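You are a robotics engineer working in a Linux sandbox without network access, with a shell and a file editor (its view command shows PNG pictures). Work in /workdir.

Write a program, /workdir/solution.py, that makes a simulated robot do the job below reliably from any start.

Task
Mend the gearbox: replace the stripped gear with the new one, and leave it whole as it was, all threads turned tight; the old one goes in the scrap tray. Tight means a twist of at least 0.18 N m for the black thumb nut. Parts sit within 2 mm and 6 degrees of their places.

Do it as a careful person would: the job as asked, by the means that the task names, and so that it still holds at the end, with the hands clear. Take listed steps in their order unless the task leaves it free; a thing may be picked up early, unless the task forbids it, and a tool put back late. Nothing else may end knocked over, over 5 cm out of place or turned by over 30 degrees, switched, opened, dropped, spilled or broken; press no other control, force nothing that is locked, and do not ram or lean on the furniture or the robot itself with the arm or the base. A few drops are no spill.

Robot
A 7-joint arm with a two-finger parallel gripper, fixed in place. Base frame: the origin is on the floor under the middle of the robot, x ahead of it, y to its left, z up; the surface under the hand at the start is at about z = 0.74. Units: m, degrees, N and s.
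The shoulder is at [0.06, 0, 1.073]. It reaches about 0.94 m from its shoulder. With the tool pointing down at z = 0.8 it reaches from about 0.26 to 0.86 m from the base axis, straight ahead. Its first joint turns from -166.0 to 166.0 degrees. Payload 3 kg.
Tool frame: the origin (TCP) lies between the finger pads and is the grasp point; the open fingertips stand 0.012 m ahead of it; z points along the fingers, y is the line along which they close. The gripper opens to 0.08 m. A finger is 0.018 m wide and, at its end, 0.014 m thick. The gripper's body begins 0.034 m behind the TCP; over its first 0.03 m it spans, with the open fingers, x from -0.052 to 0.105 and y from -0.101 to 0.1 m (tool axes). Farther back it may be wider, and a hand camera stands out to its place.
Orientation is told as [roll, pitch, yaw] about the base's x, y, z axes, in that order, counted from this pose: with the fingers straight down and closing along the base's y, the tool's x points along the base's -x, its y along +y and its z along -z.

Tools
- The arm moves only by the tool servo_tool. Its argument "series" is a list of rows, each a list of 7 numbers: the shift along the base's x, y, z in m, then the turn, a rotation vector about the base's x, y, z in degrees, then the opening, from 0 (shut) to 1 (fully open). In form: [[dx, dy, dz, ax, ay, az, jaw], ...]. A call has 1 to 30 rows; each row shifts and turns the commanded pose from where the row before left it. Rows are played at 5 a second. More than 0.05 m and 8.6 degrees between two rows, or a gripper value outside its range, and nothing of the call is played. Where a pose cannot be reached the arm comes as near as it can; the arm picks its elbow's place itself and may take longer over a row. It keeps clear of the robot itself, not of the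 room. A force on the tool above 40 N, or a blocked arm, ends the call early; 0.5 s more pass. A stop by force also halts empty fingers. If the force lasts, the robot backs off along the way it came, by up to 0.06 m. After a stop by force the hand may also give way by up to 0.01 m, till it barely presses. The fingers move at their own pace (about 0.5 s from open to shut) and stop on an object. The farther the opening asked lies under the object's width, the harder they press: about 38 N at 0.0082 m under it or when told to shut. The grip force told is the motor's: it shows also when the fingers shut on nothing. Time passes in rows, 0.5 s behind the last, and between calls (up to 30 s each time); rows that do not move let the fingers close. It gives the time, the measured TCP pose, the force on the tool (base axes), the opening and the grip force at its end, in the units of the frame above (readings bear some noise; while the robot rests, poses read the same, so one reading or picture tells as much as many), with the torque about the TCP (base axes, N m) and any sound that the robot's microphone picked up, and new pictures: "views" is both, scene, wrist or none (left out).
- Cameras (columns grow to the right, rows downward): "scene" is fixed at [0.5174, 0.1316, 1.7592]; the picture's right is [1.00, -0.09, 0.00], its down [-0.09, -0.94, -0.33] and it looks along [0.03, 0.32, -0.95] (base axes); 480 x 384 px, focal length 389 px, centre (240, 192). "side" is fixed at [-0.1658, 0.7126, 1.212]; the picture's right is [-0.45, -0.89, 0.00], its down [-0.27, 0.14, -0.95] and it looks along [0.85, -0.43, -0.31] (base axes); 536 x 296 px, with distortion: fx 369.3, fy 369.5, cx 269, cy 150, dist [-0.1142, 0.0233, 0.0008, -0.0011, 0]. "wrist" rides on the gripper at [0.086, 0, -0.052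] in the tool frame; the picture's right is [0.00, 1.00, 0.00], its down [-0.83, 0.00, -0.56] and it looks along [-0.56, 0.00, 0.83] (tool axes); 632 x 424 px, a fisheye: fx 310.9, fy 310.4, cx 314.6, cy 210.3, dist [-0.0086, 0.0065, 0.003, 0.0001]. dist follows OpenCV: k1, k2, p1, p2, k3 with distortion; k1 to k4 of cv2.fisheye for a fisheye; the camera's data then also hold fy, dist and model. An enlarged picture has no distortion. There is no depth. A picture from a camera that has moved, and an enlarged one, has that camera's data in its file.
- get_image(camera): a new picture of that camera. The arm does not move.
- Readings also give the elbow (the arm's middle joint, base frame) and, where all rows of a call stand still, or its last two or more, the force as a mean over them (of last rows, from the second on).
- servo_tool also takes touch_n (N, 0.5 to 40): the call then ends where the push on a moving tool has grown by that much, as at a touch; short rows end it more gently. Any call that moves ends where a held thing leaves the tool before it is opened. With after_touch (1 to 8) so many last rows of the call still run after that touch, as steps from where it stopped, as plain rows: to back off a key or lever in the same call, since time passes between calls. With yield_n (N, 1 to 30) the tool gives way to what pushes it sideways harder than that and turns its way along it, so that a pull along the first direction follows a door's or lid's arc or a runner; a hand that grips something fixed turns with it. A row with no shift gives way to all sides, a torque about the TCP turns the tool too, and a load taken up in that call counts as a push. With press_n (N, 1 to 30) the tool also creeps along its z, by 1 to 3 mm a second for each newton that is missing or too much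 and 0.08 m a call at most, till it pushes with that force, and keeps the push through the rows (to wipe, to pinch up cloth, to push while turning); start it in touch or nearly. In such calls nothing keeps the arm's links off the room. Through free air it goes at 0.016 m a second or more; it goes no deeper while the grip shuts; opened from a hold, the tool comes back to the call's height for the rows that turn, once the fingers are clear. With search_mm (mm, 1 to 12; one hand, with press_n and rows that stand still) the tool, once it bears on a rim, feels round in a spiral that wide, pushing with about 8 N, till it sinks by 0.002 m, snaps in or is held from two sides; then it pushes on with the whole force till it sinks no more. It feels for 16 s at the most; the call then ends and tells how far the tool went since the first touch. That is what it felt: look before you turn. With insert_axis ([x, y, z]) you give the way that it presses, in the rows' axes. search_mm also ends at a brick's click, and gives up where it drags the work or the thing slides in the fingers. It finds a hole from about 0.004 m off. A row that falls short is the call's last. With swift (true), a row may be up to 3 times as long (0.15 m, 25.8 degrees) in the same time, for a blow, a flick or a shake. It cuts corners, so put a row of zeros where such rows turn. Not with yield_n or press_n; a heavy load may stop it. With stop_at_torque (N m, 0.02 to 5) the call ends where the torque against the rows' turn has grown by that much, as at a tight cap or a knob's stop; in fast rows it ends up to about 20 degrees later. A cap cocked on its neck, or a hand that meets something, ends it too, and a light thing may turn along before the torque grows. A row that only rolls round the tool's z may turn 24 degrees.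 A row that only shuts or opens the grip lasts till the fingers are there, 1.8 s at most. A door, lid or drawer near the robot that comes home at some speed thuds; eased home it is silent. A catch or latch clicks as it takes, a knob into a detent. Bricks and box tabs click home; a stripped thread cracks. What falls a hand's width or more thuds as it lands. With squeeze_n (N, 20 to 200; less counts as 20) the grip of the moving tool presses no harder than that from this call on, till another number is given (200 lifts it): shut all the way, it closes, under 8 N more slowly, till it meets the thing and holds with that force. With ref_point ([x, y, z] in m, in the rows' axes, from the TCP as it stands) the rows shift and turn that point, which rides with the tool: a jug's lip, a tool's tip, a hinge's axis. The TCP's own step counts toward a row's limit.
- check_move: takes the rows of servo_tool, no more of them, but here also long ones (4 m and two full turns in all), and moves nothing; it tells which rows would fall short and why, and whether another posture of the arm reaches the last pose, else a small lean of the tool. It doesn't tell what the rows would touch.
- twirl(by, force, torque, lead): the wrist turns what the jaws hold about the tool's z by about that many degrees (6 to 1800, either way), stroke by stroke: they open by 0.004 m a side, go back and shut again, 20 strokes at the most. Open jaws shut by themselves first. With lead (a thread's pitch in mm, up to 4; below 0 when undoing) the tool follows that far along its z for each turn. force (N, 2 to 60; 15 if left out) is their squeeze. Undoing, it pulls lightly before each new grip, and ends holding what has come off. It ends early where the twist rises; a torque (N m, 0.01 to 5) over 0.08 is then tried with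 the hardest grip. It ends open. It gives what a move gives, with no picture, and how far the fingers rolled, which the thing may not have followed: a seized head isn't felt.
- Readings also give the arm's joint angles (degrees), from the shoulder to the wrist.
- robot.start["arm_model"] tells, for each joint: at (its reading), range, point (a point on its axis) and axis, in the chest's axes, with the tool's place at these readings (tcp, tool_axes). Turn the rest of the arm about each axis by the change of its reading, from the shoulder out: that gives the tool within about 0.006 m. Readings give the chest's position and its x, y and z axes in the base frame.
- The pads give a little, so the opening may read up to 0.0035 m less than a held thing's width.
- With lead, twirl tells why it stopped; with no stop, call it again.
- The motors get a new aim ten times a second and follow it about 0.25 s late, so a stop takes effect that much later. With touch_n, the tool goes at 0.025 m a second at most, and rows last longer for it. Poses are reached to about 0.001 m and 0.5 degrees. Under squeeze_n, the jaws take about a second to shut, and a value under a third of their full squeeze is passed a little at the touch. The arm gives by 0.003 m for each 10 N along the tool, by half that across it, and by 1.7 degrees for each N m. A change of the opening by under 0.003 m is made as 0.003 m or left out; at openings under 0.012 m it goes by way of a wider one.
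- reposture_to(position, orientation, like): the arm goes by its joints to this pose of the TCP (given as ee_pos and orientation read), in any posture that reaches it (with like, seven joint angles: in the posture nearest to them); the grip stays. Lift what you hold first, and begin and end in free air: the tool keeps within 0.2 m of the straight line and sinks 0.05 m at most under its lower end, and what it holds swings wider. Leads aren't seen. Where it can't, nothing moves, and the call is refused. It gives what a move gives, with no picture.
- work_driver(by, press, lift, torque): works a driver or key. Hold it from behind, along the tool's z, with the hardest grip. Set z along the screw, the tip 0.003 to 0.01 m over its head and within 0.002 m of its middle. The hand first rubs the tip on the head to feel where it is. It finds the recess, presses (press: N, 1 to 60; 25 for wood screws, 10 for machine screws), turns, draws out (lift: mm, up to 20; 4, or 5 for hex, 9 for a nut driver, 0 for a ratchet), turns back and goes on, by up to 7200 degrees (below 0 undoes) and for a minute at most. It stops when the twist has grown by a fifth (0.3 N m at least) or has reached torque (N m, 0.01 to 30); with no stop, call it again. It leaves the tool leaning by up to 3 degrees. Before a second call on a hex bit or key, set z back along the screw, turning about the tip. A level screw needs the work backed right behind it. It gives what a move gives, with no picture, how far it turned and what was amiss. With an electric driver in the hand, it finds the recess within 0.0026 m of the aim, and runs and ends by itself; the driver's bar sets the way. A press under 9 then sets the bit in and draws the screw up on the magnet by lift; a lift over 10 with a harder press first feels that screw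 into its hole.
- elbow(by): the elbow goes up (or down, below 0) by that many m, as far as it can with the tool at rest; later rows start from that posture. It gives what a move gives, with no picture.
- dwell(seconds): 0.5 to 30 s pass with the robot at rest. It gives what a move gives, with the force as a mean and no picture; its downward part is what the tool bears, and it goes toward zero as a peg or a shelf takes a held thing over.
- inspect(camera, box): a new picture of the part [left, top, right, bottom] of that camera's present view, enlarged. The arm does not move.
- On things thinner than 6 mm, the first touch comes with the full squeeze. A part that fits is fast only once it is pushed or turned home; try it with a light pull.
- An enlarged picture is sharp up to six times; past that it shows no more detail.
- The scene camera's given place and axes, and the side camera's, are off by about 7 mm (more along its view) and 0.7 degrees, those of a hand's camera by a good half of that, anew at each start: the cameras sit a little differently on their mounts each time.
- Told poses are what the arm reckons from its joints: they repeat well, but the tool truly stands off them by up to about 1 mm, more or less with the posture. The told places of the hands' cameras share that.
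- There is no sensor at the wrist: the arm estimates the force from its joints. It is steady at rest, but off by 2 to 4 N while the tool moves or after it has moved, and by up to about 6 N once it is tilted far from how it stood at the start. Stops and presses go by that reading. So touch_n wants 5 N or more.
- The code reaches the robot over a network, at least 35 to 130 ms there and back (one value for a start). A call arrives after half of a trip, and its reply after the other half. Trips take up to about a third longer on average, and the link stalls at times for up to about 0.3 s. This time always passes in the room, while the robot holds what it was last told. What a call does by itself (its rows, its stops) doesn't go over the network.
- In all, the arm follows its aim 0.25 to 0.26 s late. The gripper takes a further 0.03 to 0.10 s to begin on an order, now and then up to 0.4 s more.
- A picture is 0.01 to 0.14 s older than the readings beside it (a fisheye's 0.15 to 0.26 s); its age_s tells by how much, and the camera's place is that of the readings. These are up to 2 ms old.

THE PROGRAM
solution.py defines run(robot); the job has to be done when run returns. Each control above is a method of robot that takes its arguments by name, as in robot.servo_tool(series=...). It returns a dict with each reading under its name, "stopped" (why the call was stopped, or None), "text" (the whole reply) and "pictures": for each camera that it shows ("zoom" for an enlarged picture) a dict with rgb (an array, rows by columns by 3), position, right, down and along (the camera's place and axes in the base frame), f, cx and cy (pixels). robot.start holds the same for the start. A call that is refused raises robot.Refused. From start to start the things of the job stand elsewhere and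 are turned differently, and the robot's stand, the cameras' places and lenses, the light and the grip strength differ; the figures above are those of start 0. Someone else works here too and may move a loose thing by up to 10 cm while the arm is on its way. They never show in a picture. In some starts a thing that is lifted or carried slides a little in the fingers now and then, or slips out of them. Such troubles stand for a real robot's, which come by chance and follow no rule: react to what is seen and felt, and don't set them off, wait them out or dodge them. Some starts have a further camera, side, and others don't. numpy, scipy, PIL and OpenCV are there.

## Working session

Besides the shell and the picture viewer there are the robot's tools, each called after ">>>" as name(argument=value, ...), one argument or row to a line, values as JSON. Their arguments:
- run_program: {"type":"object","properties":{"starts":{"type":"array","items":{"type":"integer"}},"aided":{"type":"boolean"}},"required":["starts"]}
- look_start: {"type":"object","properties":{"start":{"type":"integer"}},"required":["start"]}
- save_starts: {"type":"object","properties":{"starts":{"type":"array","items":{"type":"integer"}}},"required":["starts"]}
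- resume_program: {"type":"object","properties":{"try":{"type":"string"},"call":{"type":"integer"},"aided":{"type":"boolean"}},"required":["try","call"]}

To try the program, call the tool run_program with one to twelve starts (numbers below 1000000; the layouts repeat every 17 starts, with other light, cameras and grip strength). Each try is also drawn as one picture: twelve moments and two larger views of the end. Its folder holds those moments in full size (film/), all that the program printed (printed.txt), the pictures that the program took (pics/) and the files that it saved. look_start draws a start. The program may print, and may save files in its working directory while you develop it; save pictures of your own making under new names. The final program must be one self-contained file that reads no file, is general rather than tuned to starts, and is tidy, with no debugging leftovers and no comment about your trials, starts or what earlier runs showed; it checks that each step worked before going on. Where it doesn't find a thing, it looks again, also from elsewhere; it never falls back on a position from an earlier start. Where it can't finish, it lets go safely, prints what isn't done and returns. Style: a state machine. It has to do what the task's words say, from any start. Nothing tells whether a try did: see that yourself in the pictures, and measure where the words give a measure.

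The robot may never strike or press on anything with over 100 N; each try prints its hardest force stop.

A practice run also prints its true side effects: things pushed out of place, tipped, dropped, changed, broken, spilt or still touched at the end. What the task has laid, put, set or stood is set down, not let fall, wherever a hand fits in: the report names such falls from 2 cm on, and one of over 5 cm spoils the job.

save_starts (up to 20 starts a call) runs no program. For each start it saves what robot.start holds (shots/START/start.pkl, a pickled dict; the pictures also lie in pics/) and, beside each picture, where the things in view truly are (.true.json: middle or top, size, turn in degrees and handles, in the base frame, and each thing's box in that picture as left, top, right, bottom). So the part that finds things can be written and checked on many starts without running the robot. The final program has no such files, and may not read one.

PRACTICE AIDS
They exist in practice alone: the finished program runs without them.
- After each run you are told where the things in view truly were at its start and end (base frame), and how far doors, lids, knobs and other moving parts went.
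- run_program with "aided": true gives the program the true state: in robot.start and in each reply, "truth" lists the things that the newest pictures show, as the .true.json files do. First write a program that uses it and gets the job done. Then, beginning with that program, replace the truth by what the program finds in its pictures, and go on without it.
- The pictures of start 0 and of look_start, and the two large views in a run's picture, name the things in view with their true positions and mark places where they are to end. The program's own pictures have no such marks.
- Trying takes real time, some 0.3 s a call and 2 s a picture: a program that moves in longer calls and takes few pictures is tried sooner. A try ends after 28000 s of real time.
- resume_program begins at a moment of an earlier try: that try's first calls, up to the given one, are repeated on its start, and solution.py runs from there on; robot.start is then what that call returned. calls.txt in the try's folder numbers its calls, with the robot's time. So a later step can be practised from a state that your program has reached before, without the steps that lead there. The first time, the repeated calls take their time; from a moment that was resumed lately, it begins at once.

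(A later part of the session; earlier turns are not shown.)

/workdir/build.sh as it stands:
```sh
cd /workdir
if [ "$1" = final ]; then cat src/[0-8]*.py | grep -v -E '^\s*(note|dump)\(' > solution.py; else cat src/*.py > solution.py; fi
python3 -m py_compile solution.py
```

```bash
cd /workdir && awk '/STATE tighten/{c++} c==1' runs/053_start3007/log.txt | head -45 | cut -c1-220
```

```text
   # STATE tighten right thumb nut
243 servo {'squeeze_n': 36.0, 'n': 11} 580.1 [0.0792, 0.7398, 0.8133] [0.3, -0.1, -149.6] F [1.7, -3.89, 1.54] Mz -0.24 w 0.0247 33.2 j 73 20 -111 e1.19 
244 servo {'n': 12} 583.0 [0.0786, 0.7413, 0.8134] [0.2, 0.1, 139.0] F [1.7, 2.8, 2.0] Mz 0.16 w 0.0247 32.6 j 83 7 -46 e1.20 
245 servo {'n': 1} 584.0 [0.079, 0.7401, 0.8135] [0.1, 0.1, 138.9] F [1.93, -0.33, 2.81] Mz -0.06 w 0.0376 0.2 j 83 7 -46 e1.20 
   # twist 0.22 0.059
246 servo {'squeeze_n': 36.0, 'n': 6} 586.6 [0.0789, 0.7398, 0.8133] [0.2, 0.3, -162.2] F [2.09, -3.95, 0.28] Mz -0.01 w 0.0247 33.3 j 76 16 -100 e1.19 
247 servo {'n': 12} 589.5 [0.0793, 0.741, 0.8131] [0.0, 0.1, 125.9] F [2.8, 0.2, 0.0] Mz 0.14 w 0.025 35.5 j 84 5 -34 e1.20 
248 servo {'n': 1} 590.5 [0.0784, 0.7407, 0.8132] [0.0, 0.1, 125.8] F [2.31, -2.04, 0.58] Mz -0.04 w 0.0371 0.1 j 84 5 -34 e1.20 
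   # twist 0.18 0.059
249 servo {'squeeze_n': 36.0, 'n': 6} 593.1 [0.0792, 0.74, 0.8134] [0.0, 0.3, -175.2] F [1.75, -3.43, 1.25] Mz -0.15 w 0.025 32.9 j 77 15 -88 e1.19 
250 servo {'n': 12} 596.0 [0.0797, 0.7406, 0.8134] [-0.1, 0.1, 112.3] F [3.9, 2.4, 1.6] Mz -0.02 w 0.0248 31.1 j 87 2 -22 e1.20 
251 servo {'n': 1} 597.0 [0.0787, 0.7407, 0.8135] [-0.1, 0.1, 112.7] F [2.41, -0.96, 0.45] Mz -0.08 w 0.0376 0.2 j 87 2 -22 e1.20 
   # twist 0.06 -0.235
252 servo {'squeeze_n': 36.0, 'n': 7} 599.7 [0.079, 0.7397, 0.8134] [0.3, 0.3, -152.4] F [2.18, -3.74, 1.51] Mz -0.03 w 0.025 32.8 j 75 18 -109 e1.19 
253 servo {'n': 12} 602.7 [0.079, 0.7407, 0.8134] [0.1, 0.1, 136.1] F [3.2, 1.0, 0.9] Mz 0.23 w 0.0247 31.5 j 83 7 -43 e1.20 
254 servo {'n': 1} 603.7 [0.0782, 0.7406, 0.8131] [0.1, 0.1, 135.6] F [1.85, -1.2, 0.86] Mz -0.12 w 0.0376 0.0 j 83 7 -43 e1.20 
   # twist 0.35 0.294
255 servo {'squeeze_n': 36.0, 'n': 6} 606.4 [0.0784, 0.7398, 0.8133] [0.2, 0.3, -165.2] F [1.04, -2.44, 2.73] Mz 0.04 w 0.0247 33.0 j 76 16 -97 e1.19 
256 servo {'n': 12} 609.4 [0.0795, 0.7407, 0.8132] [0.1, 0.0, 123.0] F [2.7, -0.8, 0.9] Mz 0.2 w 0.025 34.9 j 85 3 -32 e1.20 
257 servo {'n': 1} 610.3 [0.0785, 0.7403, 0.8135] [0.1, 0.0, 122.9] F [2.48, -1.17, 1.09] Mz -0.06 w 0.0371 0.0 j 85 3 -32 e1.20 
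   # twist 0.26 0.059
258 servo {'squeeze_n': 45.0, 'n': 6} 612.6 [0.0783, 0.7399, 0.8132] [0.1, 0.4, -178.0] F [1.16, -1.74, 2.02] Mz -0.08 w 0.025 42.4 j 77 15 -85 e1.19 
259 servo {'n': 12} 615.6 [0.0796, 0.7407, 0.8131] [0.0, 0.1, 110.0] F [4.1, 0.3, 0.5] Mz 0.07 w 0.0247 41.8 j 87 2 -20 e1.20 
260 servo {'n': 1} 616.5 [0.0785, 0.7406, 0.8133] [0.0, 0.1, 109.9] F [2.68, 0.03, -0.02] Mz -0.12 w 0.0376 0.1 j 87 2 -20 e1.20 
   # twist 0.19 0.059
261 servo {'squeeze_n': 45.0, 'n': 7} 619.1 [0.0788, 0.7396, 0.8133] [0.2, 0.2, -155.4] F [1.18, -2.45, 1.05] Mz 0.03 w 0.025 41.8 j 75 18 -106 e1.19 
262 servo {'n': 12} 622.0 [0.0789, 0.7413, 0.8132] [0.0, 0.1, 133.0] F [2.1, 3.4, -0.1] Mz 0.2 w 0.0245 41.7 j 83 7 -40 e1.20 
263 servo {'n': 1} 623.4 [0.0789, 0.7413, 0.8132] [0.0, 0.1, 132.9] F [1.35, -0.9, -0.16] Mz -0.06 w 0.0374 0.1 j 83 7 -40 e1.20 
   # twist 0.26 0.059
264 servo {'squeeze_n': 45.0, 'n': 6} 625.8 [0.0788, 0.7399, 0.8137] [0.0, -0.1, -168.3] F [1.49, -1.8, 0.46] Mz -0.05 w 0.0245 41.6 j 75 18 -93 e1.19 
265 servo {'n': 12} 628.7 [0.0797, 0.7407, 0.8138] [0.0, 0.2, 120.1] F [3.9, -0.6, 2.0] Mz 0.29 w 0.025 42.1 j 84 5 -29 e1.20 
266 servo {'n': 1} 629.7 [0.0784, 0.7404, 0.8139] [0.1, 0.1, 119.8] F [2.64, -2.66, -0.03] Mz 0.02 w 0.038 0.0 j 84 5 -28 e1.20 
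   # twist 0.27 0.177
267 servo {'n': 4} 631.1 [0.0783, 0.7399, 0.8485] [0.1, 0.2, 119.8] F [1.5, -1.6, 0.9] Mz -0.21 w 0.038 0.1 j 84 5 -28 e1.22 
   # STATE check_seat right thumb nut
268 servo {'n': 2} 632.2 [0.0783, 0.74, 0.8486] [0.1, 0.2, 119.8] F [1.45, -1.7, 1.0] Mz -0.21 w 0.058 0.1 j 84 5 -28 e1.22 
269 inspect {'camera': 'wrist', 'box': [260, 205, 368, 313]}
   # look right thumb nut [0.5162 0.1793 0.395 ] [0.0793 0.7407 0.799 ] 0.889
   @ dump 26 look
   # seat check True [0.5162 0.1793 0.395 ]
   # STATE choose right thumb nut
   # STATE fetch left thumb nut
   # plan [-0.1099 -0.1297 -0.0355] roll -80.0 lean 0.0 span 0.025 over 0.0 crowd 0.0 cost 0.014
270 servo {'n': 16} 637.6 [-0.0986, 0.6104, 0.8003] [-0.1, 0.0, -175.1] F [2.04, -0.87, 1.58] Mz -0.05 w 0.058 0.1 j 86 18 -67 e1.27 
271 inspect {'camera': 'wrist', 'box': [244, 171, 388, 315]}
```

```bash
cd /workdir && cat runs/052_start3007/printed.txt; cat runs/051_start3007/printed.txt; grep -n -B12 -A40 "fit gap 0.141" runs/053_start3005/log.txt | cut -c1-220 | head -70
```

```text
at [-0.0566  0.7398  0.8133] nut (141.0, [-0.055, 0.74, 0.805])
0 42.2 twist 0.52 111.0
1 41.9 twist 0.15 110.0
2 42.3 twist 0.31 110.0
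3 41.5 twist 0.16 109.0
4 41.9 twist 0.10 108.0
5 42.4 twist 0.23 108.0
6 41.7 twist 0.32 107.0
7 42.1 twist 0.04 107.0
8 42.0 twist 0.53 106.0
9 42.0 twist 0.32 106.0
10 42.2 twist 0.09 105.0
11 42.2 twist 0.42 104.0
12 41.8 twist 0.28 104.0
13 42.8 twist 0.10 103.0
14 42.0 twist 0.37 103.0
15 41.8 twist 0.24 102.0
16 41.7 twist -0.03 102.0
17 41.8 twist 0.42 102.0
clock: 828.4
ee_pos: [-0.0566, 0.7398, 0.8133]
orientation: [0.0, -0.1, 33.9]
wrist_force: [4.9, -4.1, 1.7]
moment: [0.42, 0.31, -0.16]
opening: 0.0247
grasp_force: 32.5
joint angles: [114.3, 57.4, -22.1, 72.0, 22.7, 54.8, 54.5]
elbow: [-0.0379, 0.293, 1.179]
joints allow a turn about the tool's z of: [70.0, -290.0]
chest position: [0.0001, -0.0002, 1.0731]
chest axes: [[1.0, 0.0, -0.0001], [0.0, 1.0, 0.0001], [0.0001, -0.0001, 1.0]]
stops so far: 1, the hardest at 40 N
at [-0.0566  0.7398  0.8133] nut (141.0, [-0.055, 0.74, 0.805])
w 25.0 35.2 [ 4. -0.  1.] twist 0.15 (116.0, [-0.055, 0.74, 0.805])
w 24.8 32.0 [4. 1. 1.] twist 0.01 (116.0, [-0.055, 0.74, 0.805])
w 24.8 34.2 [4. 1. 0.] twist 0.21 (116.0, [-0.055, 0.74, 0.805])
w 25.0 34.7 [4. 1. 0.] twist 0.14 (115.0, [-0.055, 0.74, 0.805])
w 24.7 31.8 [2. 1. 1.] twist 0.02 (115.0, [-0.055, 0.74, 0.805])
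w 25.0 34.6 [4. 4. 1.] twist 0.19 (114.0, [-0.055, 0.74, 0.805])
w 25.0 34.8 [ 2.  2. -0.] twist 0.15 (114.0, [-0.055, 0.74, 0.805])
w 24.7 31.1 [4. 4. 2.] twist 0.07 (114.0, [-0.055, 0.74, 0.805])
w 25.0 34.2 [5. 0. 3.] twist 0.19 (113.0, [-0.055, 0.74, 0.805])
w 25.0 33.8 [3. 3. 2.] twist 0.08 (113.0, [-0.055, 0.74, 0.805])
w 24.7 31.0 [5. 0. 0.] twist 0.10 (112.0, [-0.055, 0.74, 0.805])
w 25.0 35.3 [ 4. -1.  2.] twist 0.35 (112.0, [-0.055, 0.74, 0.805])
w 25.0 33.4 [ 2. -1.  2.] twist 0.12 (111.0, [-0.055, 0.74, 0.805])
w 24.7 31.8 [5. 6. 2.] twist 0.20 (111.0, [-0.055, 0.74, 0.805])
w 25.0 33.9 [1. 2. 1.] twist 0.39 (111.0, [-0.055, 0.74, 0.805])
w 25.0 33.2 [3. 2. 0.] twist 0.09 (110.0, [-0.055, 0.74, 0.805])
w 24.7 31.6 [3. 1. 1.] twist 0.30 (110.0, [-0.055, 0.74, 0.805])
w 25.0 35.0 [1. 2. 0.] twist 0.19 (109.0, [-0.055, 0.74, 0.805])
w 24.8 33.5 [2. 2. 0.] twist 0.05 (109.0, [-0.055, 0.74, 0.805])
314-186 servo {'squeeze_n': 32.0, 'n': 1} 497.9 [0.462, -0.2486, 0.7538] [0.0, -0.1, 78.8] F [0.38, 0.08, 1.95] Mz -0.05 w 0.013 27.9 j -45 10 -95 e1.31 
315-   # PICK spacer
316-187 servo {'n': 4} 499.7 [0.4617, -0.2489, 0.7736] [0.0, -0.1, 78.8] F [0.4, 0.2, 1.8] Mz -0.05 w 0.013 28.0 j -47 12 -97 e1.33 
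317-   # STATE choose spacer
318-   # STATE fit spacer
319-188 servo {'n': 16} 504.0 [0.6894, -0.2419, 0.8334] [-0.4, 0.0, 90.2] F [-0.03, 0.61, 2.3] Mz -0.03 w 0.0128 27.1 j -37 18 -101 e1.26 
320-189 inspect {'camera': 'wrist', 'box': [244, 263, 366, 385]}
321-   # hand spacer [-0.1318  0.0172 -0.0411] [-0.0033  0.0172 13.2587] [-0.0192 -0.0002 -0.9998] 0.968
322-   @ dump 20 hand
323-190 servo {'n': 1} 505.1 [0.6894, -0.2418, 0.8334] [-0.4, 0.0, 90.2] F [-0.1, 0.6, 2.4] Mz -0.03 w 0.0128 26.8 j -37 18 -101 e1.26 
324-191 servo {'n': 4} 506.5 [0.6895, -0.2421, 0.8133] [-0.4, 0.0, 90.2] F [0.3, 1.6, 2.4] Mz -0.05 w 0.0128 26.7 j -36 17 -100 e1.25 
325-192 servo {'touch_n': 7.0, 'n': 14} 510.2 [0.69, -0.2428, 0.7939] [-0.4, 0.0, 90.2] F [1.0, 0.0, 3.3] Mz -0.13 w 0.0128 27.2 j -36 17 -100 e1.24 stopped in row 14: TOUCH
326:   # fit gap 0.141 [1.  0.  3.3]
327-   # DROP
328-193 servo {'n': 1} 511.1 [0.6901, -0.2428, 0.7939] [0.1, 0.2, 90.2] F [0.52, 0.46, 3.15] Mz -0.27 w 0.0248 0.1 j -36 16 -100 e1.24 
329-194 servo {'n': 4} 512.5 [0.6893, -0.2421, 0.8284] [0.1, 0.1, 90.2] F [0.4, 0.6, 2.2] Mz -0.25 w 0.0248 0.1 j -36 17 -100 e1.26 
330-   # STATE check_seat spacer
331-195 servo {'n': 2} 513.7 [0.6895, -0.242, 0.829] [0.1, 0.1, 90.2] F [-0.12, 0.08, 1.36] Mz -0.25 w 0.0458 0.0 j -36 17 -100 e1.26 
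332-196 inspect {'camera': 'wrist', 'box': [253, 195, 359, 301]}
333-   # look spacer [-0.0126 -1.97    1.5395] [ 0.6899 -0.2442  0.782 ] 0.99
334-   @ dump 21 look
335-   # seat check True [-0.0126 -1.97    1.5395]
336-   # STATE choose spacer
337-197 elbow {'by': 0.15} 515.0 [0.6896, -0.2424, 0.829] [0.0, 0.0, 90.3] F [1.1, -0.2, 2.5] Mz -0.22 w 0.0458 0.1 j -24 3 -109 e1.26 out of reach, approached as far as the arm can: row 1
338-   # STATE fetch double gear
339-   # plan [-0.0101 -0.1502 -0.021 ] roll -110.0 lean 0.0 span 0.015 over 0.0 crowd 0.0 cost 0.009
340-198 servo {'n': 12} 519.5 [0.5395, -0.2023, 0.8147] [0.1, 0.0, 87.3] F [1.09, 1.19, 1.43] Mz -0.14 w 0.0458 0.0 j -26 3 -107 e1.33 
341-199 inspect {'camera': 'wrist', 'box': [210, 126, 404, 320]}
342-   # look double gear [0.4581 0.2442 0.    ] [ 0.5401 -0.2026  0.7405] 0.871
343-   @ dump 22 look
344-   # plan [-0.0103 -0.1498 -0.021 ] roll -110.0 lean 0.0 span 0.015 over 0.0 crowd 0.0 cost 0.009
345-200 servo {'n': 5} 524.0 [0.5398, -0.2022, 0.7992] [0.1, 0.0, 87.3] F [0.8, 0.68, 1.81] Mz -0.12 w 0.0277 0.0 j -26 3 -107 e1.33 
346-201 servo {'n': 3} 525.1 [0.5398, -0.2022, 0.7993] [0.1, 0.0, 87.3] F [0.58, 0.87, 2.0] Mz -0.12 w 0.0277 0.1 j -26 3 -107 e1.33 
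347-202 servo {'touch_n': 8.0, 'n': 14} 528.5 [0.5395, -0.2024, 0.7699] [0.1, 0.0, 87.3] F [0.7, -0.9, 3.8] Mz -0.12 w 0.0277 0.1 j -26 3 -107 e1.31 
348-203 servo {'squeeze_n': 32.0, 'n': 1} 530.4 [0.5395, -0.2024, 0.77] [0.1, 0.0, 87.3] F [0.61, -0.94, 3.8] Mz -0.12 w 0.0149 26.3 j -26 3 -107 e1.31 
349-   # PICK double gear
350-204 servo {'n': 4} 532.2 [0.5397, -0.2018, 0.7894] [0.1, 0.0, 87.3] F [-0.1, 1.2, 1.1] Mz -0.18 w 0.0149 25.6 j -26 3 -107 e1.32 
351-   # STATE choose double gear
352-   # STATE fit double gear
353-205 servo {'n': 13} 535.8 [0.6897, -0.2069, 0.85] [0.1, 0.1, 90.2] F [0.49, 0.55, 1.17] Mz -0.18 w 0.0149 25.7 j -21 3 -106 e1.28 
354-206 inspect {'camera': 'wrist', 'box': [201, 203, 411, 413]}
355-   # hand double gear [0.4556 0.0407 0.055 ] [ 0.6047  0.0407 29.5539] [-0.0185  0.0052 -0.9998] 0.881
356-   @ dump 23 hand
357-207 servo {'n': 1} 537.7 [0.6897, -0.2069, 0.8501] [0.1, 0.1, 90.2] F [0.7, 0.5, 1.0] Mz -0.18 w 0.0149 25.5 j -21 3 -106 e1.28 
358-208 servo {'n': 4} 539.1 [0.6895, -0.2063, 0.8299] [0.0, 0.1, 90.2] F [0.5, 0.7, 1.3] Mz -0.14 w 0.0149 26.0 j -21 3 -106 e1.27 
359-209 servo {'n': 2} 540.1 [0.6899, -0.2068, 0.8299] [0.1, 0.1, 90.2] F [-0.2, -0.5, 2.2] Mz -0.13 w 0.0149 25.7 j -21 3 -106 e1.27 
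360-210 servo {'touch_n': 7.0, 'n': 23} 545.4 [0.6903, -0.2073, 0.79] [0.1, 0.1, 90.2] F [-1.1, 1.0, 2.3] Mz -0.15 w 0.0149 25.8 j -21 3 -105 e1.25 stopped in row 23: TOUCH
361-   # fit gap -0.053 [-1.1  1.   2.3]
362-   # DROP
363-211 servo {'n': 1} 546.3 [0.6903, -0.2073, 0.79] [0.1, 0.1, 90.2] F [-0.88, 0.98, 2.02] Mz -0.14 w 0.0269 0.0 j -21 3 -105 e1.25 
364-212 servo {'n': 4} 547.7 [0.6898, -0.2073, 0.8245] [0.0, 0.1, 90.2] F [0.6, 0.9, 1.9] Mz -0.15 w 0.0269 0.0 j -21 4 -105 e1.27 
365-   # STATE check_seat double gear
366-213 servo {'n': 2} 548.9 [0.6899, -0.2074, 0.8246] [0.0, 0.1, 90.2] F [0.65, 0.89, 1.94] Mz -0.14 w 0.0479 0.1 j -21 4 -105 e1.27 
```

```bash
cd /workdir && cat > solution.py <<'E'
def run(robot):
    t = robot.start.get('text', '')
    print(t)
    r = robot.dwell(seconds=0.5)
    print([l for l in r['text'].split('\n') if 'stops' in l])
E
```

```text
(no output)
```

>>> resume_program(
  try="050_start3007",
  call=172,
)

```text
start 3007: the program ran to its end; ended at 411 s after 1 calls; force stops 1, the hardest at 40 N; side effects: gear collar is still touched; picture: runs/054_start3007/film.png
truly, at the start (base frame, m): new gear middle [0.221, 0.67, 0.75], turned 9.0 degrees; double gear middle [0.008, 0.74, 0.774], turned 0.0 degrees; input pinion middle [-0.026, 0.74, 0.774], turned 0.0 degrees; gearbox top plate middle [0.013, 0.74, 0.794], turned 0.0 degrees; black thumb nut middle [-0.055, 0.74, 0.805], turned 0.0 degrees; black thumb nut middle [0.081, 0.74, 0.805], turned 0.0 degrees; stripped gear middle [0.043, 0.74, 0.77], turned 0.0 degrees; scrap tray top [0.198, 0.81, 0.744], turned 0.0 degrees
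truly, at the end (base frame, m): new gear middle [0.043, 0.74, 0.77], turned 0.0 degrees; shaft collar middle [0.042, 0.74, 0.785], turned 0.0 degrees; double gear middle [-0.157, 0.651, 0.754], turned -6.0 degrees; input pinion middle [-0.026, 0.74, 0.774], turned 0.0 degrees; gearbox top plate middle [0.013, 0.551, 0.744], turned 0.0 degrees; black thumb nut middle [-0.099, 0.61, 0.747], turned 140.0 degrees; black thumb nut middle [0.121, 0.61, 0.747], turned 161.0 degrees; stripped gear middle [0.198, 0.807, 0.754], turned 71.0 degrees; scrap tray top [0.198, 0.81, 0.744], turned 0.0 degrees; scrap tray middle [0.198, 0.81, 0.751], turned 0.0 degrees; canopy hoop middle [-0.171, 0.895, 0.763], turned 0.0 degrees; gearbox leaflet middle [0.153, 1.015, 0.873], turned 1.0 degrees; canopy hoop middle [-0.215, 0.895, 0.763], turned 0.0 degrees; mudguard middle [-0.302, 0.735, 0.756], turned 0.0 degrees; long side board middle [-0.297, 0.679, 0.761], turned 0.0 degrees; mudguard middle [-0.302, 0.793, 0.756], turned 0.0 degrees
clock: 410.3
ee_pos: [0.0401, 0.7402, 0.7944]
orientation: [-0.3, 0.0, 180.0]
wrist_force: [3.4, -4.1, 8.4]
moment: [0.3, -0.02, -0.02]
opening: 0.0128
grasp_force: 30.3
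joint angles: [80.1, 56.3, 15.7, 75.2, -16.9, 50.6, -80.1]
elbow: [0.0911, 0.306, 1.182]
joints allow a turn about the tool's z of: [220.0, -140.0]
chest position: [0.0001, -0.0003, 1.0731]
chest axes: [[1.0, 0.0, -0.0001], [0.0, 1.0, 0.0003], [0.0001, -0.0003, 1.0]]
stops so far: 1, the hardest at 40 N
['stops so far: 1, the hardest at 40 N']
```

>>> resume_program(
  try="050_start3007",
  call=165,
)

```text
start 3007: the program ran to its end; ended at 401 s after 1 calls; force stops 1, the hardest at 40 N; side effects: gear collar is still touched; picture: runs/055_start3007/film.png
truly, at the start (base frame, m): new gear middle [0.221, 0.67, 0.75], turned 9.0 degrees; double gear middle [0.008, 0.74, 0.774], turned 0.0 degrees; input pinion middle [-0.026, 0.74, 0.774], turned 0.0 degrees; gearbox top plate middle [0.013, 0.74, 0.794], turned 0.0 degrees; black thumb nut middle [-0.055, 0.74, 0.805], turned 0.0 degrees; black thumb nut middle [0.081, 0.74, 0.805], turned 0.0 degrees; stripped gear middle [0.043, 0.74, 0.77], turned 0.0 degrees; scrap tray top [0.198, 0.81, 0.744], turned 0.0 degrees
truly, at the end (base frame, m): new gear middle [0.043, 0.74, 0.77], turned 0.0 degrees; shaft collar middle [0.042, 0.741, 0.803], turned 0.0 degrees; double gear middle [-0.157, 0.651, 0.754], turned -6.0 degrees; input pinion middle [-0.026, 0.74, 0.774], turned 0.0 degrees; gearbox top plate middle [0.013, 0.551, 0.744], turned 0.0 degrees; black thumb nut middle [-0.099, 0.61, 0.747], turned 140.0 degrees; black thumb nut middle [0.121, 0.61, 0.747], turned 161.0 degrees; stripped gear middle [0.198, 0.807, 0.754], turned 71.0 degrees; scrap tray top [0.198, 0.81, 0.744], turned 0.0 degrees; scrap tray middle [0.198, 0.81, 0.751], turned 0.0 degrees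; canopy hoop middle [-0.171, 0.895, 0.763], turned 0.0 degrees; gearbox leaflet middle [0.153, 1.015, 0.873], turned 1.0 degrees; canopy hoop middle [-0.215, 0.895, 0.763], turned 0.0 degrees; mudguard middle [-0.302, 0.735, 0.756], turned 0.0 degrees; long side board middle [-0.297, 0.679, 0.761], turned 0.0 degrees; mudguard middle [-0.302, 0.793, 0.756], turned 0.0 degrees
clock: 399.9
ee_pos: [0.0397, 0.7408, 0.8132]
orientation: [-0.1, 0.0, 180.0]
wrist_force: [2.4, -2.0, -0.9]
moment: [0.36, 0.08, -0.01]
opening: 0.0128
grasp_force: 30.3
joint angles: [80.2, 54.3, 15.6, 75.6, -16.0, 52.1, -80.5]
elbow: [0.0901, 0.302, 1.193]
joints allow a turn about the tool's z of: [220.0, -140.0]
chest position: [0.0, -0.0001, 1.0731]
chest axes: [[1.0, 0.0, 0.0], [0.0, 1.0, 0.0], [0.0, 0.0, 1.0]]
stops so far: 1, the hardest at 40 N
['stops so far: 1, the hardest at 40 N']
```

```bash
cd /workdir && cat solution.py | head -8 && diff -r src old/src_050 | head -40; ls runs | tail -5
```

```text
def run(robot):
    t = robot.start.get('text', '')
    print(t)
    r = robot.dwell(seconds=0.5)
    print([l for l in r['text'].split('\n') if 'stops' in l])
diff -r src/50_arm.py old/src_050/50_arm.py
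224c224
<     def regrip(self, width, angle, **options):
---
>     def regrip(self, width, angle):
227c227
<         self.play_freely(self.still(1, width) + turning + self.still(1, width) + self.still(1, 0.0), **options)
---
>         self.play_freely(self.still(1, width) + turning + self.still(1, width) + self.still(1, 0.0))
diff -r src/57_hand.py old/src_050/57_hand.py
5c5
< CARRY_SQUEEZE, TURN_SQUEEZE, HARD_SQUEEZE = 32.0, 36.0, 45.0
---
> CARRY_SQUEEZE, UNDO_SQUEEZE, TIGHTEN_SQUEEZE = 32.0, 45.0, 36.0
diff -r src/60_job.py old/src_050/60_job.py
258c258
<         self.grip_nut(nut, STROKE_ENDS[1], HARD_SQUEEZE)
---
>         self.grip_nut(nut, STROKE_ENDS[1], UNDO_SQUEEZE)
432c432
<         self.grip_nut(nut, STROKE_ENDS[0], TURN_SQUEEZE)
---
>         self.grip_nut(nut, STROKE_ENDS[0], TIGHTEN_SQUEEZE)
447c447
<             arm.regrip(nut.width + PLAY, arm.roll - start, squeeze_n=TURN_SQUEEZE if len(twists) < 5 else HARD_SQUEEZE)
---
>             arm.regrip(nut.width + PLAY, arm.roll - start)
052_start3007
053_start3005
053_start3007
054_start3007
055_start3007
```

>>> resume_program(
  try="050_start3007",
  call=125,
)

```text
start 3007: the program ran to its end; ended at 320 s after 1 calls; force stops 1, the hardest at 40 N; side effects: gear worn is still touched; picture: runs/056_start3007/film.png
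truly, at the start (base frame, m): new gear middle [0.221, 0.67, 0.75], turned 9.0 degrees; double gear middle [0.008, 0.74, 0.774], turned 0.0 degrees; input pinion middle [-0.026, 0.74, 0.774], turned 0.0 degrees; gearbox top plate middle [0.013, 0.74, 0.794], turned 0.0 degrees; black thumb nut middle [-0.055, 0.74, 0.805], turned 0.0 degrees; black thumb nut middle [0.081, 0.74, 0.805], turned 0.0 degrees; stripped gear middle [0.043, 0.74, 0.77], turned 0.0 degrees; scrap tray top [0.198, 0.81, 0.744], turned 0.0 degrees
truly, at the end (base frame, m): new gear middle [0.221, 0.67, 0.75], turned 9.0 degrees; shaft collar middle [0.183, 0.6, 0.744], turned -6.0 degrees; double gear middle [-0.157, 0.651, 0.754], turned -6.0 degrees; input pinion middle [-0.026, 0.74, 0.774], turned 0.0 degrees; gearbox top plate middle [0.013, 0.551, 0.744], turned 0.0 degrees; black thumb nut middle [-0.099, 0.61, 0.747], turned 140.0 degrees; black thumb nut middle [0.121, 0.61, 0.747], turned 161.0 degrees; stripped gear middle [0.043, 0.74, 0.77], turned 0.0 degrees; scrap tray top [0.198, 0.81, 0.744], turned 0.0 degrees; scrap tray middle [0.198, 0.81, 0.751], turned 0.0 degrees; canopy hoop middle [-0.171, 0.895, 0.763], turned 0.0 degrees; gearbox leaflet middle [0.153, 1.015, 0.873], turned 1.0 degrees; canopy hoop middle [-0.215, 0.895, 0.763], turned 0.0 degrees; mudguard middle [-0.302, 0.735, 0.756], turned 0.0 degrees; long side board middle [-0.297, 0.679, 0.761], turned 0.0 degrees; mudguard middle [-0.302, 0.793, 0.756], turned 0.0 degrees
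clock: 319.2
ee_pos: [0.0406, 0.7406, 0.7828]
orientation: [0.0, 0.1, 179.7]
wrist_force: [1.2, -6.3, 2.0]
mean force: [1.55, -4.0, 1.56]
moment: [0.34, 0.05, -0.01]
opening: 0.0148
grasp_force: 29.3
joint angles: [83.1, 57.1, 11.5, 74.3, -12.8, 49.8, -81.9]
elbow: [0.0811, 0.309, 1.1769]
joints allow a turn about the tool's z of: [220.0, -140.0]
chest position: [0.0, -0.0002, 1.0731]
chest axes: [[1.0, 0.0, 0.0], [0.0, 1.0, 0.0001], [0.0, -0.0001, 1.0]]
stops so far: 1, the hardest at 40 N
['stops so far: 1, the hardest at 40 N']
```

>>> resume_program(
  try="050_start3007",
  call=88,
)

```text
start 3007: the program ran to its end; ended at 232 s after 1 calls; force stops 0; side effects: none; picture: runs/057_start3007/film.png
truly, at the start (base frame, m): new gear middle [0.221, 0.67, 0.75], turned 9.0 degrees; double gear middle [0.008, 0.74, 0.774], turned 0.0 degrees; input pinion middle [-0.026, 0.74, 0.774], turned 0.0 degrees; gearbox top plate middle [0.013, 0.74, 0.794], turned 0.0 degrees; black thumb nut middle [-0.055, 0.74, 0.805], turned 0.0 degrees; black thumb nut middle [0.081, 0.74, 0.805], turned 0.0 degrees; stripped gear middle [0.043, 0.74, 0.77], turned 0.0 degrees; scrap tray top [0.198, 0.81, 0.744], turned 0.0 degrees
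truly, at the end (base frame, m): new gear middle [0.221, 0.67, 0.75], turned 9.0 degrees; shaft collar middle [0.043, 0.74, 0.784], turned 0.0 degrees; double gear middle [0.008, 0.74, 0.774], turned 0.0 degrees; input pinion middle [-0.026, 0.74, 0.774], turned 0.0 degrees; gearbox top plate middle [0.013, 0.74, 0.794], turned 0.0 degrees; black thumb nut middle [-0.099, 0.61, 0.747], turned 140.0 degrees; black thumb nut middle [0.121, 0.61, 0.747], turned 161.0 degrees; stripped gear middle [0.043, 0.74, 0.77], turned 0.0 degrees; scrap tray top [0.198, 0.81, 0.744], turned 0.0 degrees; scrap tray middle [0.198, 0.81, 0.751], turned 0.0 degrees; gearbox leaflet middle [0.153, 1.015, 0.873], turned 1.0 degrees; canopy hoop middle [-0.171, 0.895, 0.763], turned 0.0 degrees; long side board middle [-0.297, 0.635, 0.761], turned 0.0 degrees; long side board middle [-0.297, 0.679, 0.761], turned 0.0 degrees; canopy hoop middle [-0.215, 0.895, 0.763], turned 0.0 degrees; mudguard middle [-0.302, 0.735, 0.756], turned 0.0 degrees
clock: 230.7
ee_pos: [0.1212, 0.6101, 0.7907]
orientation: [0.0, 0.2, 179.3]
wrist_force: [1.6, -1.2, 0.9]
moment: [0.36, 0.14, -0.11]
opening: 0.0365
grasp_force: 0.0
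joint angles: [73.9, 36.5, 10.2, 112.0, -11.7, 32.4, -87.3]
elbow: [0.1161, 0.247, 1.279]
out of reach, approached as far as the arm can: row 1
chest position: [0.0, -0.0001, 1.0731]
chest axes: [[1.0, 0.0, 0.0], [0.0, 1.0, 0.0], [0.0, 0.0, 1.0]]
[]
```

>>> resume_program(
  try="050_start3007",
  call=106,
)

```text
start 3007: the program ran to its end; ended at 280 s after 1 calls; force stops 1, the hardest at 40 N; side effects: gear double is still touched; picture: runs/058_start3007/film.png
truly, at the start (base frame, m): new gear middle [0.221, 0.67, 0.75], turned 9.0 degrees; double gear middle [0.008, 0.74, 0.774], turned 0.0 degrees; input pinion middle [-0.026, 0.74, 0.774], turned 0.0 degrees; gearbox top plate middle [0.013, 0.74, 0.794], turned 0.0 degrees; black thumb nut middle [-0.055, 0.74, 0.805], turned 0.0 degrees; black thumb nut middle [0.081, 0.74, 0.805], turned 0.0 degrees; stripped gear middle [0.043, 0.74, 0.77], turned 0.0 degrees; scrap tray top [0.198, 0.81, 0.744], turned 0.0 degrees
truly, at the end (base frame, m): new gear middle [0.221, 0.67, 0.75], turned 9.0 degrees; shaft collar middle [0.043, 0.74, 0.784], turned 0.0 degrees; double gear middle [-0.157, 0.651, 0.755], turned -6.0 degrees; input pinion middle [-0.026, 0.74, 0.774], turned 0.0 degrees; gearbox top plate middle [0.013, 0.551, 0.744], turned 0.0 degrees; black thumb nut middle [-0.099, 0.61, 0.747], turned 140.0 degrees; black thumb nut middle [0.121, 0.61, 0.747], turned 161.0 degrees; stripped gear middle [0.043, 0.74, 0.77], turned 0.0 degrees; scrap tray top [0.198, 0.81, 0.744], turned 0.0 degrees; long side board middle [-0.297, 0.635, 0.761], turned 0.0 degrees; long side board middle [-0.297, 0.679, 0.761], turned 0.0 degrees; mudguard middle [-0.302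, 0.735, 0.756], turned 0.0 degrees; mudguard middle [-0.302, 0.793, 0.756], turned 0.0 degrees; canopy hoop middle [-0.171, 0.895, 0.763], turned 0.0 degrees; short end board middle [-0.312, 0.847, 0.756], turned 90.0 degrees; canopy hoop middle [-0.215, 0.895, 0.763], turned 0.0 degrees
clock: 278.5
ee_pos: [-0.1586, 0.6508, 0.7694]
orientation: [-0.3, 0.0, 173.8]
wrist_force: [1.3, -1.2, 1.5]
moment: [0.25, 0.12, -0.06]
opening: 0.0149
grasp_force: 29.2
joint angles: [98.9, 49.1, 11.0, 92.2, -13.2, 39.7, -57.5]
elbow: [0.0001, 0.286, 1.219]
joints allow a turn about the tool's z of: [110.0, -170.0]
chest position: [0.0, -0.0001, 1.0731]
chest axes: [[1.0, 0.0, 0.0], [0.0, 1.0, 0.0], [0.0, 0.0, 1.0]]
stops so far: 1, the hardest at 40 N
stopped in row 22: the force on the tool changed by as much as was asked; the commanded pose now lies on the row's line, as far along as the tool got
['stops so far: 1, the hardest at 40 N']
```

>>> resume_program(
  try="050_start3007",
  call=96,
)

```text
start 3007: the program ran to its end; ended at 253 s after 1 calls; force stops 1, the hardest at 40 N; side effects: gear cover is still touched; picture: runs/059_start3007/film.png
truly, at the start (base frame, m): new gear middle [0.221, 0.67, 0.75], turned 9.0 degrees; double gear middle [0.008, 0.74, 0.774], turned 0.0 degrees; input pinion middle [-0.026, 0.74, 0.774], turned 0.0 degrees; gearbox top plate middle [0.013, 0.74, 0.794], turned 0.0 degrees; black thumb nut middle [-0.055, 0.74, 0.805], turned 0.0 degrees; black thumb nut middle [0.081, 0.74, 0.805], turned 0.0 degrees; stripped gear middle [0.043, 0.74, 0.77], turned 0.0 degrees; scrap tray top [0.198, 0.81, 0.744], turned 0.0 degrees
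truly, at the end (base frame, m): new gear middle [0.221, 0.67, 0.75], turned 9.0 degrees; shaft collar middle [0.043, 0.74, 0.784], turned 0.0 degrees; double gear middle [0.008, 0.74, 0.774], turned 0.0 degrees; input pinion middle [-0.026, 0.74, 0.774], turned 0.0 degrees; gearbox top plate middle [0.013, 0.551, 0.744], turned 0.0 degrees; black thumb nut middle [-0.099, 0.61, 0.747], turned 140.0 degrees; black thumb nut middle [0.121, 0.61, 0.747], turned 161.0 degrees; stripped gear middle [0.043, 0.74, 0.77], turned 0.0 degrees; scrap tray top [0.198, 0.81, 0.744], turned 0.0 degrees; scrap tray middle [0.198, 0.81, 0.751], turned 0.0 degrees; long side board middle [-0.297, 0.635, 0.761], turned 0.0 degrees; long side board middle [-0.297, 0.679, 0.761], turned 0.0 degrees; mudguard middle [-0.302, 0.735, 0.756], turned 0.0 degrees; canopy hoop middle [-0.171, 0.895, 0.763], turned 0.0 degrees; mudguard middle [-0.302, 0.793, 0.756], turned 0.0 degrees; canopy hoop middle [-0.215, 0.895, 0.763], turned 0.0 degrees
clock: 252.2
ee_pos: [0.0116, 0.5509, 0.7543]
orientation: [0.1, 0.2, 179.8]
wrist_force: [2.4, -3.2, 4.1]
moment: [0.46, 0.21, -0.04]
opening: 0.0337
grasp_force: 29.8
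joint angles: [84.3, 34.9, 9.2, 123.6, -14.3, 22.6, -74.6]
elbow: [0.0711, 0.248, 1.286]
joints allow a turn about the tool's z of: [170.0, -160.0]
chest position: [0.0, -0.0002, 1.0731]
chest axes: [[1.0, 0.0, 0.0], [0.0, 1.0, 0.0001], [0.0, -0.0001, 1.0]]
stops so far: 1, the hardest at 40 N
stopped in row 19: the force on the tool passed its limit at 40 N (the readings are from after the stop); the commanded pose is now the measured one
['stops so far: 1, the hardest at 40 N']
```

```bash
cd /workdir && cat > solution.py <<'E'
def run(robot):
    r = robot.start
    print(r['ee_pos'], r['orientation'], r['wrist_force'], r['opening'])
    z0 = r['ee_pos'][2]
    def down(step):
        r = robot.dwell(seconds=0.5)
        depth = r['ee_pos'][2] - 0.7545
        brisk = depth - 0.003
        n = int(brisk / 0.0025) + 1
        rows = [[0, 0, -round(brisk / n, 4), 0, 0, 0, 0]] * n + [[0, 0, -step, 0, 0, 0, 0]] * (30 - n)
        r = robot.servo_tool(series=rows, touch_n=6.0, views='none')
        print(step, n, r['ee_pos'], r['wrist_force'], r['stopped'] and r['stopped'][:75], [l for l in r['text'].split('\n') if 'stops' in l])
        robot.servo_tool(series=[[0, 0, (z0 - r['ee_pos'][2]) / 4, 0, 0, 0, 0]] * 4, views='none')
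    for k in range(8):
        down(0.001)
    for k in range(8):
        down(0.0005)
E
```

```text
(no output)
```

>>> resume_program(
  try="050_start3007",
  call=95,
)

```text
start 3007: the program ran to its end; ended at 367 s after 48 calls; force stops 0; side effects: gear cover is still touched; picture: runs/060_start3007/film.png
truly, at the start (base frame, m): new gear middle [0.221, 0.67, 0.75], turned 9.0 degrees; double gear middle [0.008, 0.74, 0.774], turned 0.0 degrees; input pinion middle [-0.026, 0.74, 0.774], turned 0.0 degrees; gearbox top plate middle [0.013, 0.74, 0.794], turned 0.0 degrees; black thumb nut middle [-0.055, 0.74, 0.805], turned 0.0 degrees; black thumb nut middle [0.081, 0.74, 0.805], turned 0.0 degrees; stripped gear middle [0.043, 0.74, 0.77], turned 0.0 degrees; scrap tray top [0.198, 0.81, 0.744], turned 0.0 degrees
truly, at the end (base frame, m): new gear middle [0.221, 0.67, 0.75], turned 9.0 degrees; shaft collar middle [0.043, 0.74, 0.784], turned 0.0 degrees; double gear middle [0.008, 0.74, 0.774], turned 0.0 degrees; input pinion middle [-0.026, 0.74, 0.774], turned 0.0 degrees; gearbox top plate middle [0.013, 0.55, 0.779], turned 0.0 degrees; black thumb nut middle [-0.099, 0.61, 0.747], turned 140.0 degrees; black thumb nut middle [0.121, 0.61, 0.747], turned 161.0 degrees; stripped gear middle [0.043, 0.74, 0.77], turned 0.0 degrees; scrap tray top [0.198, 0.81, 0.744], turned 0.0 degrees; scrap tray middle [0.198, 0.81, 0.751], turned 0.0 degrees; long side board middle [-0.297, 0.635, 0.761], turned 0.0 degrees; long side board middle [-0.297, 0.679, 0.761], turned 0.0 degrees; mudguard middle [-0.302, 0.735, 0.756], turned 0.0 degrees; canopy hoop middle [-0.171, 0.895, 0.763], turned 0.0 degrees; mudguard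 middle [-0.302, 0.793, 0.756], turned 0.0 degrees; canopy hoop middle [-0.215, 0.895, 0.763], turned 0.0 degrees
[0.0113, 0.5502, 0.7896] [0.1, 0.2, 179.8] [1.6, -1.4, 1.6] 0.0337
0.001 13 [0.0115, 0.5509, 0.7544] [-0.1, -2.9, 2.6] stopped in row 21: the force on the tool changed by as much as was asked; t []
0.001 13 [0.0112, 0.5507, 0.7545] [0.6, -2.7, 1.3] stopped in row 20: the force on the tool changed by as much as was asked; t []
0.001 14 [0.0117, 0.5509, 0.7544] [2.7, -3.0, 1.4] stopped in row 21: the force on the tool changed by as much as was asked; t []
0.001 13 [0.0119, 0.5507, 0.7545] [1.4, -2.4, 4.5] stopped in row 19: the force on the tool changed by as much as was asked; t []
0.001 13 [0.0115, 0.5504, 0.7544] [0.6, -2.5, 2.4] stopped in row 19: the force on the tool changed by as much as was asked; t []
0.001 13 [0.0109, 0.5506, 0.7545] [1.0, -3.6, 0.3] stopped in row 19: the force on the tool changed by as much as was asked; t []
0.001 13 [0.0116, 0.5506, 0.7544] [3.1, -1.4, 2.4] stopped in row 19: the force on the tool changed by as much as was asked; t []
0.001 13 [0.0118, 0.5507, 0.7546] [0.1, -1.7, 0.2] stopped in row 19: the force on the tool changed by as much as was asked; t []
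0.0005 13 [0.0113, 0.5504, 0.7544] [1.1, -1.0, 2.3] stopped in row 22: the force on the tool changed by as much as was asked; t []
0.0005 13 [0.0116, 0.5502, 0.7544] [1.3, -1.2, 0.8] stopped in row 24: the force on the tool changed by as much as was asked; t []
0.0005 13 [0.0115, 0.5508, 0.7545] [1.6, -2.0, 2.4] stopped in row 29: the force on the tool changed by as much as was asked; t []
0.0005 13 [0.0111, 0.55, 0.7545] [0.6, 0.0, 2.3] stopped in row 25: the force on the tool changed by as much as was asked; t []
0.0005 13 [0.0114, 0.5502, 0.7547] [1.1, -3.8, 2.4] stopped in row 24: the force on the tool changed by as much as was asked; t []
0.0005 13 [0.0113, 0.5503, 0.7545] [-0.3, -2.9, 0.8] stopped in row 26: the force on the tool changed by as much as was asked; t []
0.0005 13 [0.0117, 0.5502, 0.7545] [0.8, -1.8, 0.8] stopped in row 24: the force on the tool changed by as much as was asked; t []
0.0005 13 [0.0118, 0.5504, 0.7545] [3.4, 0.3, -0.1] stopped in row 27: the force on the tool changed by as much as was asked; t []
```

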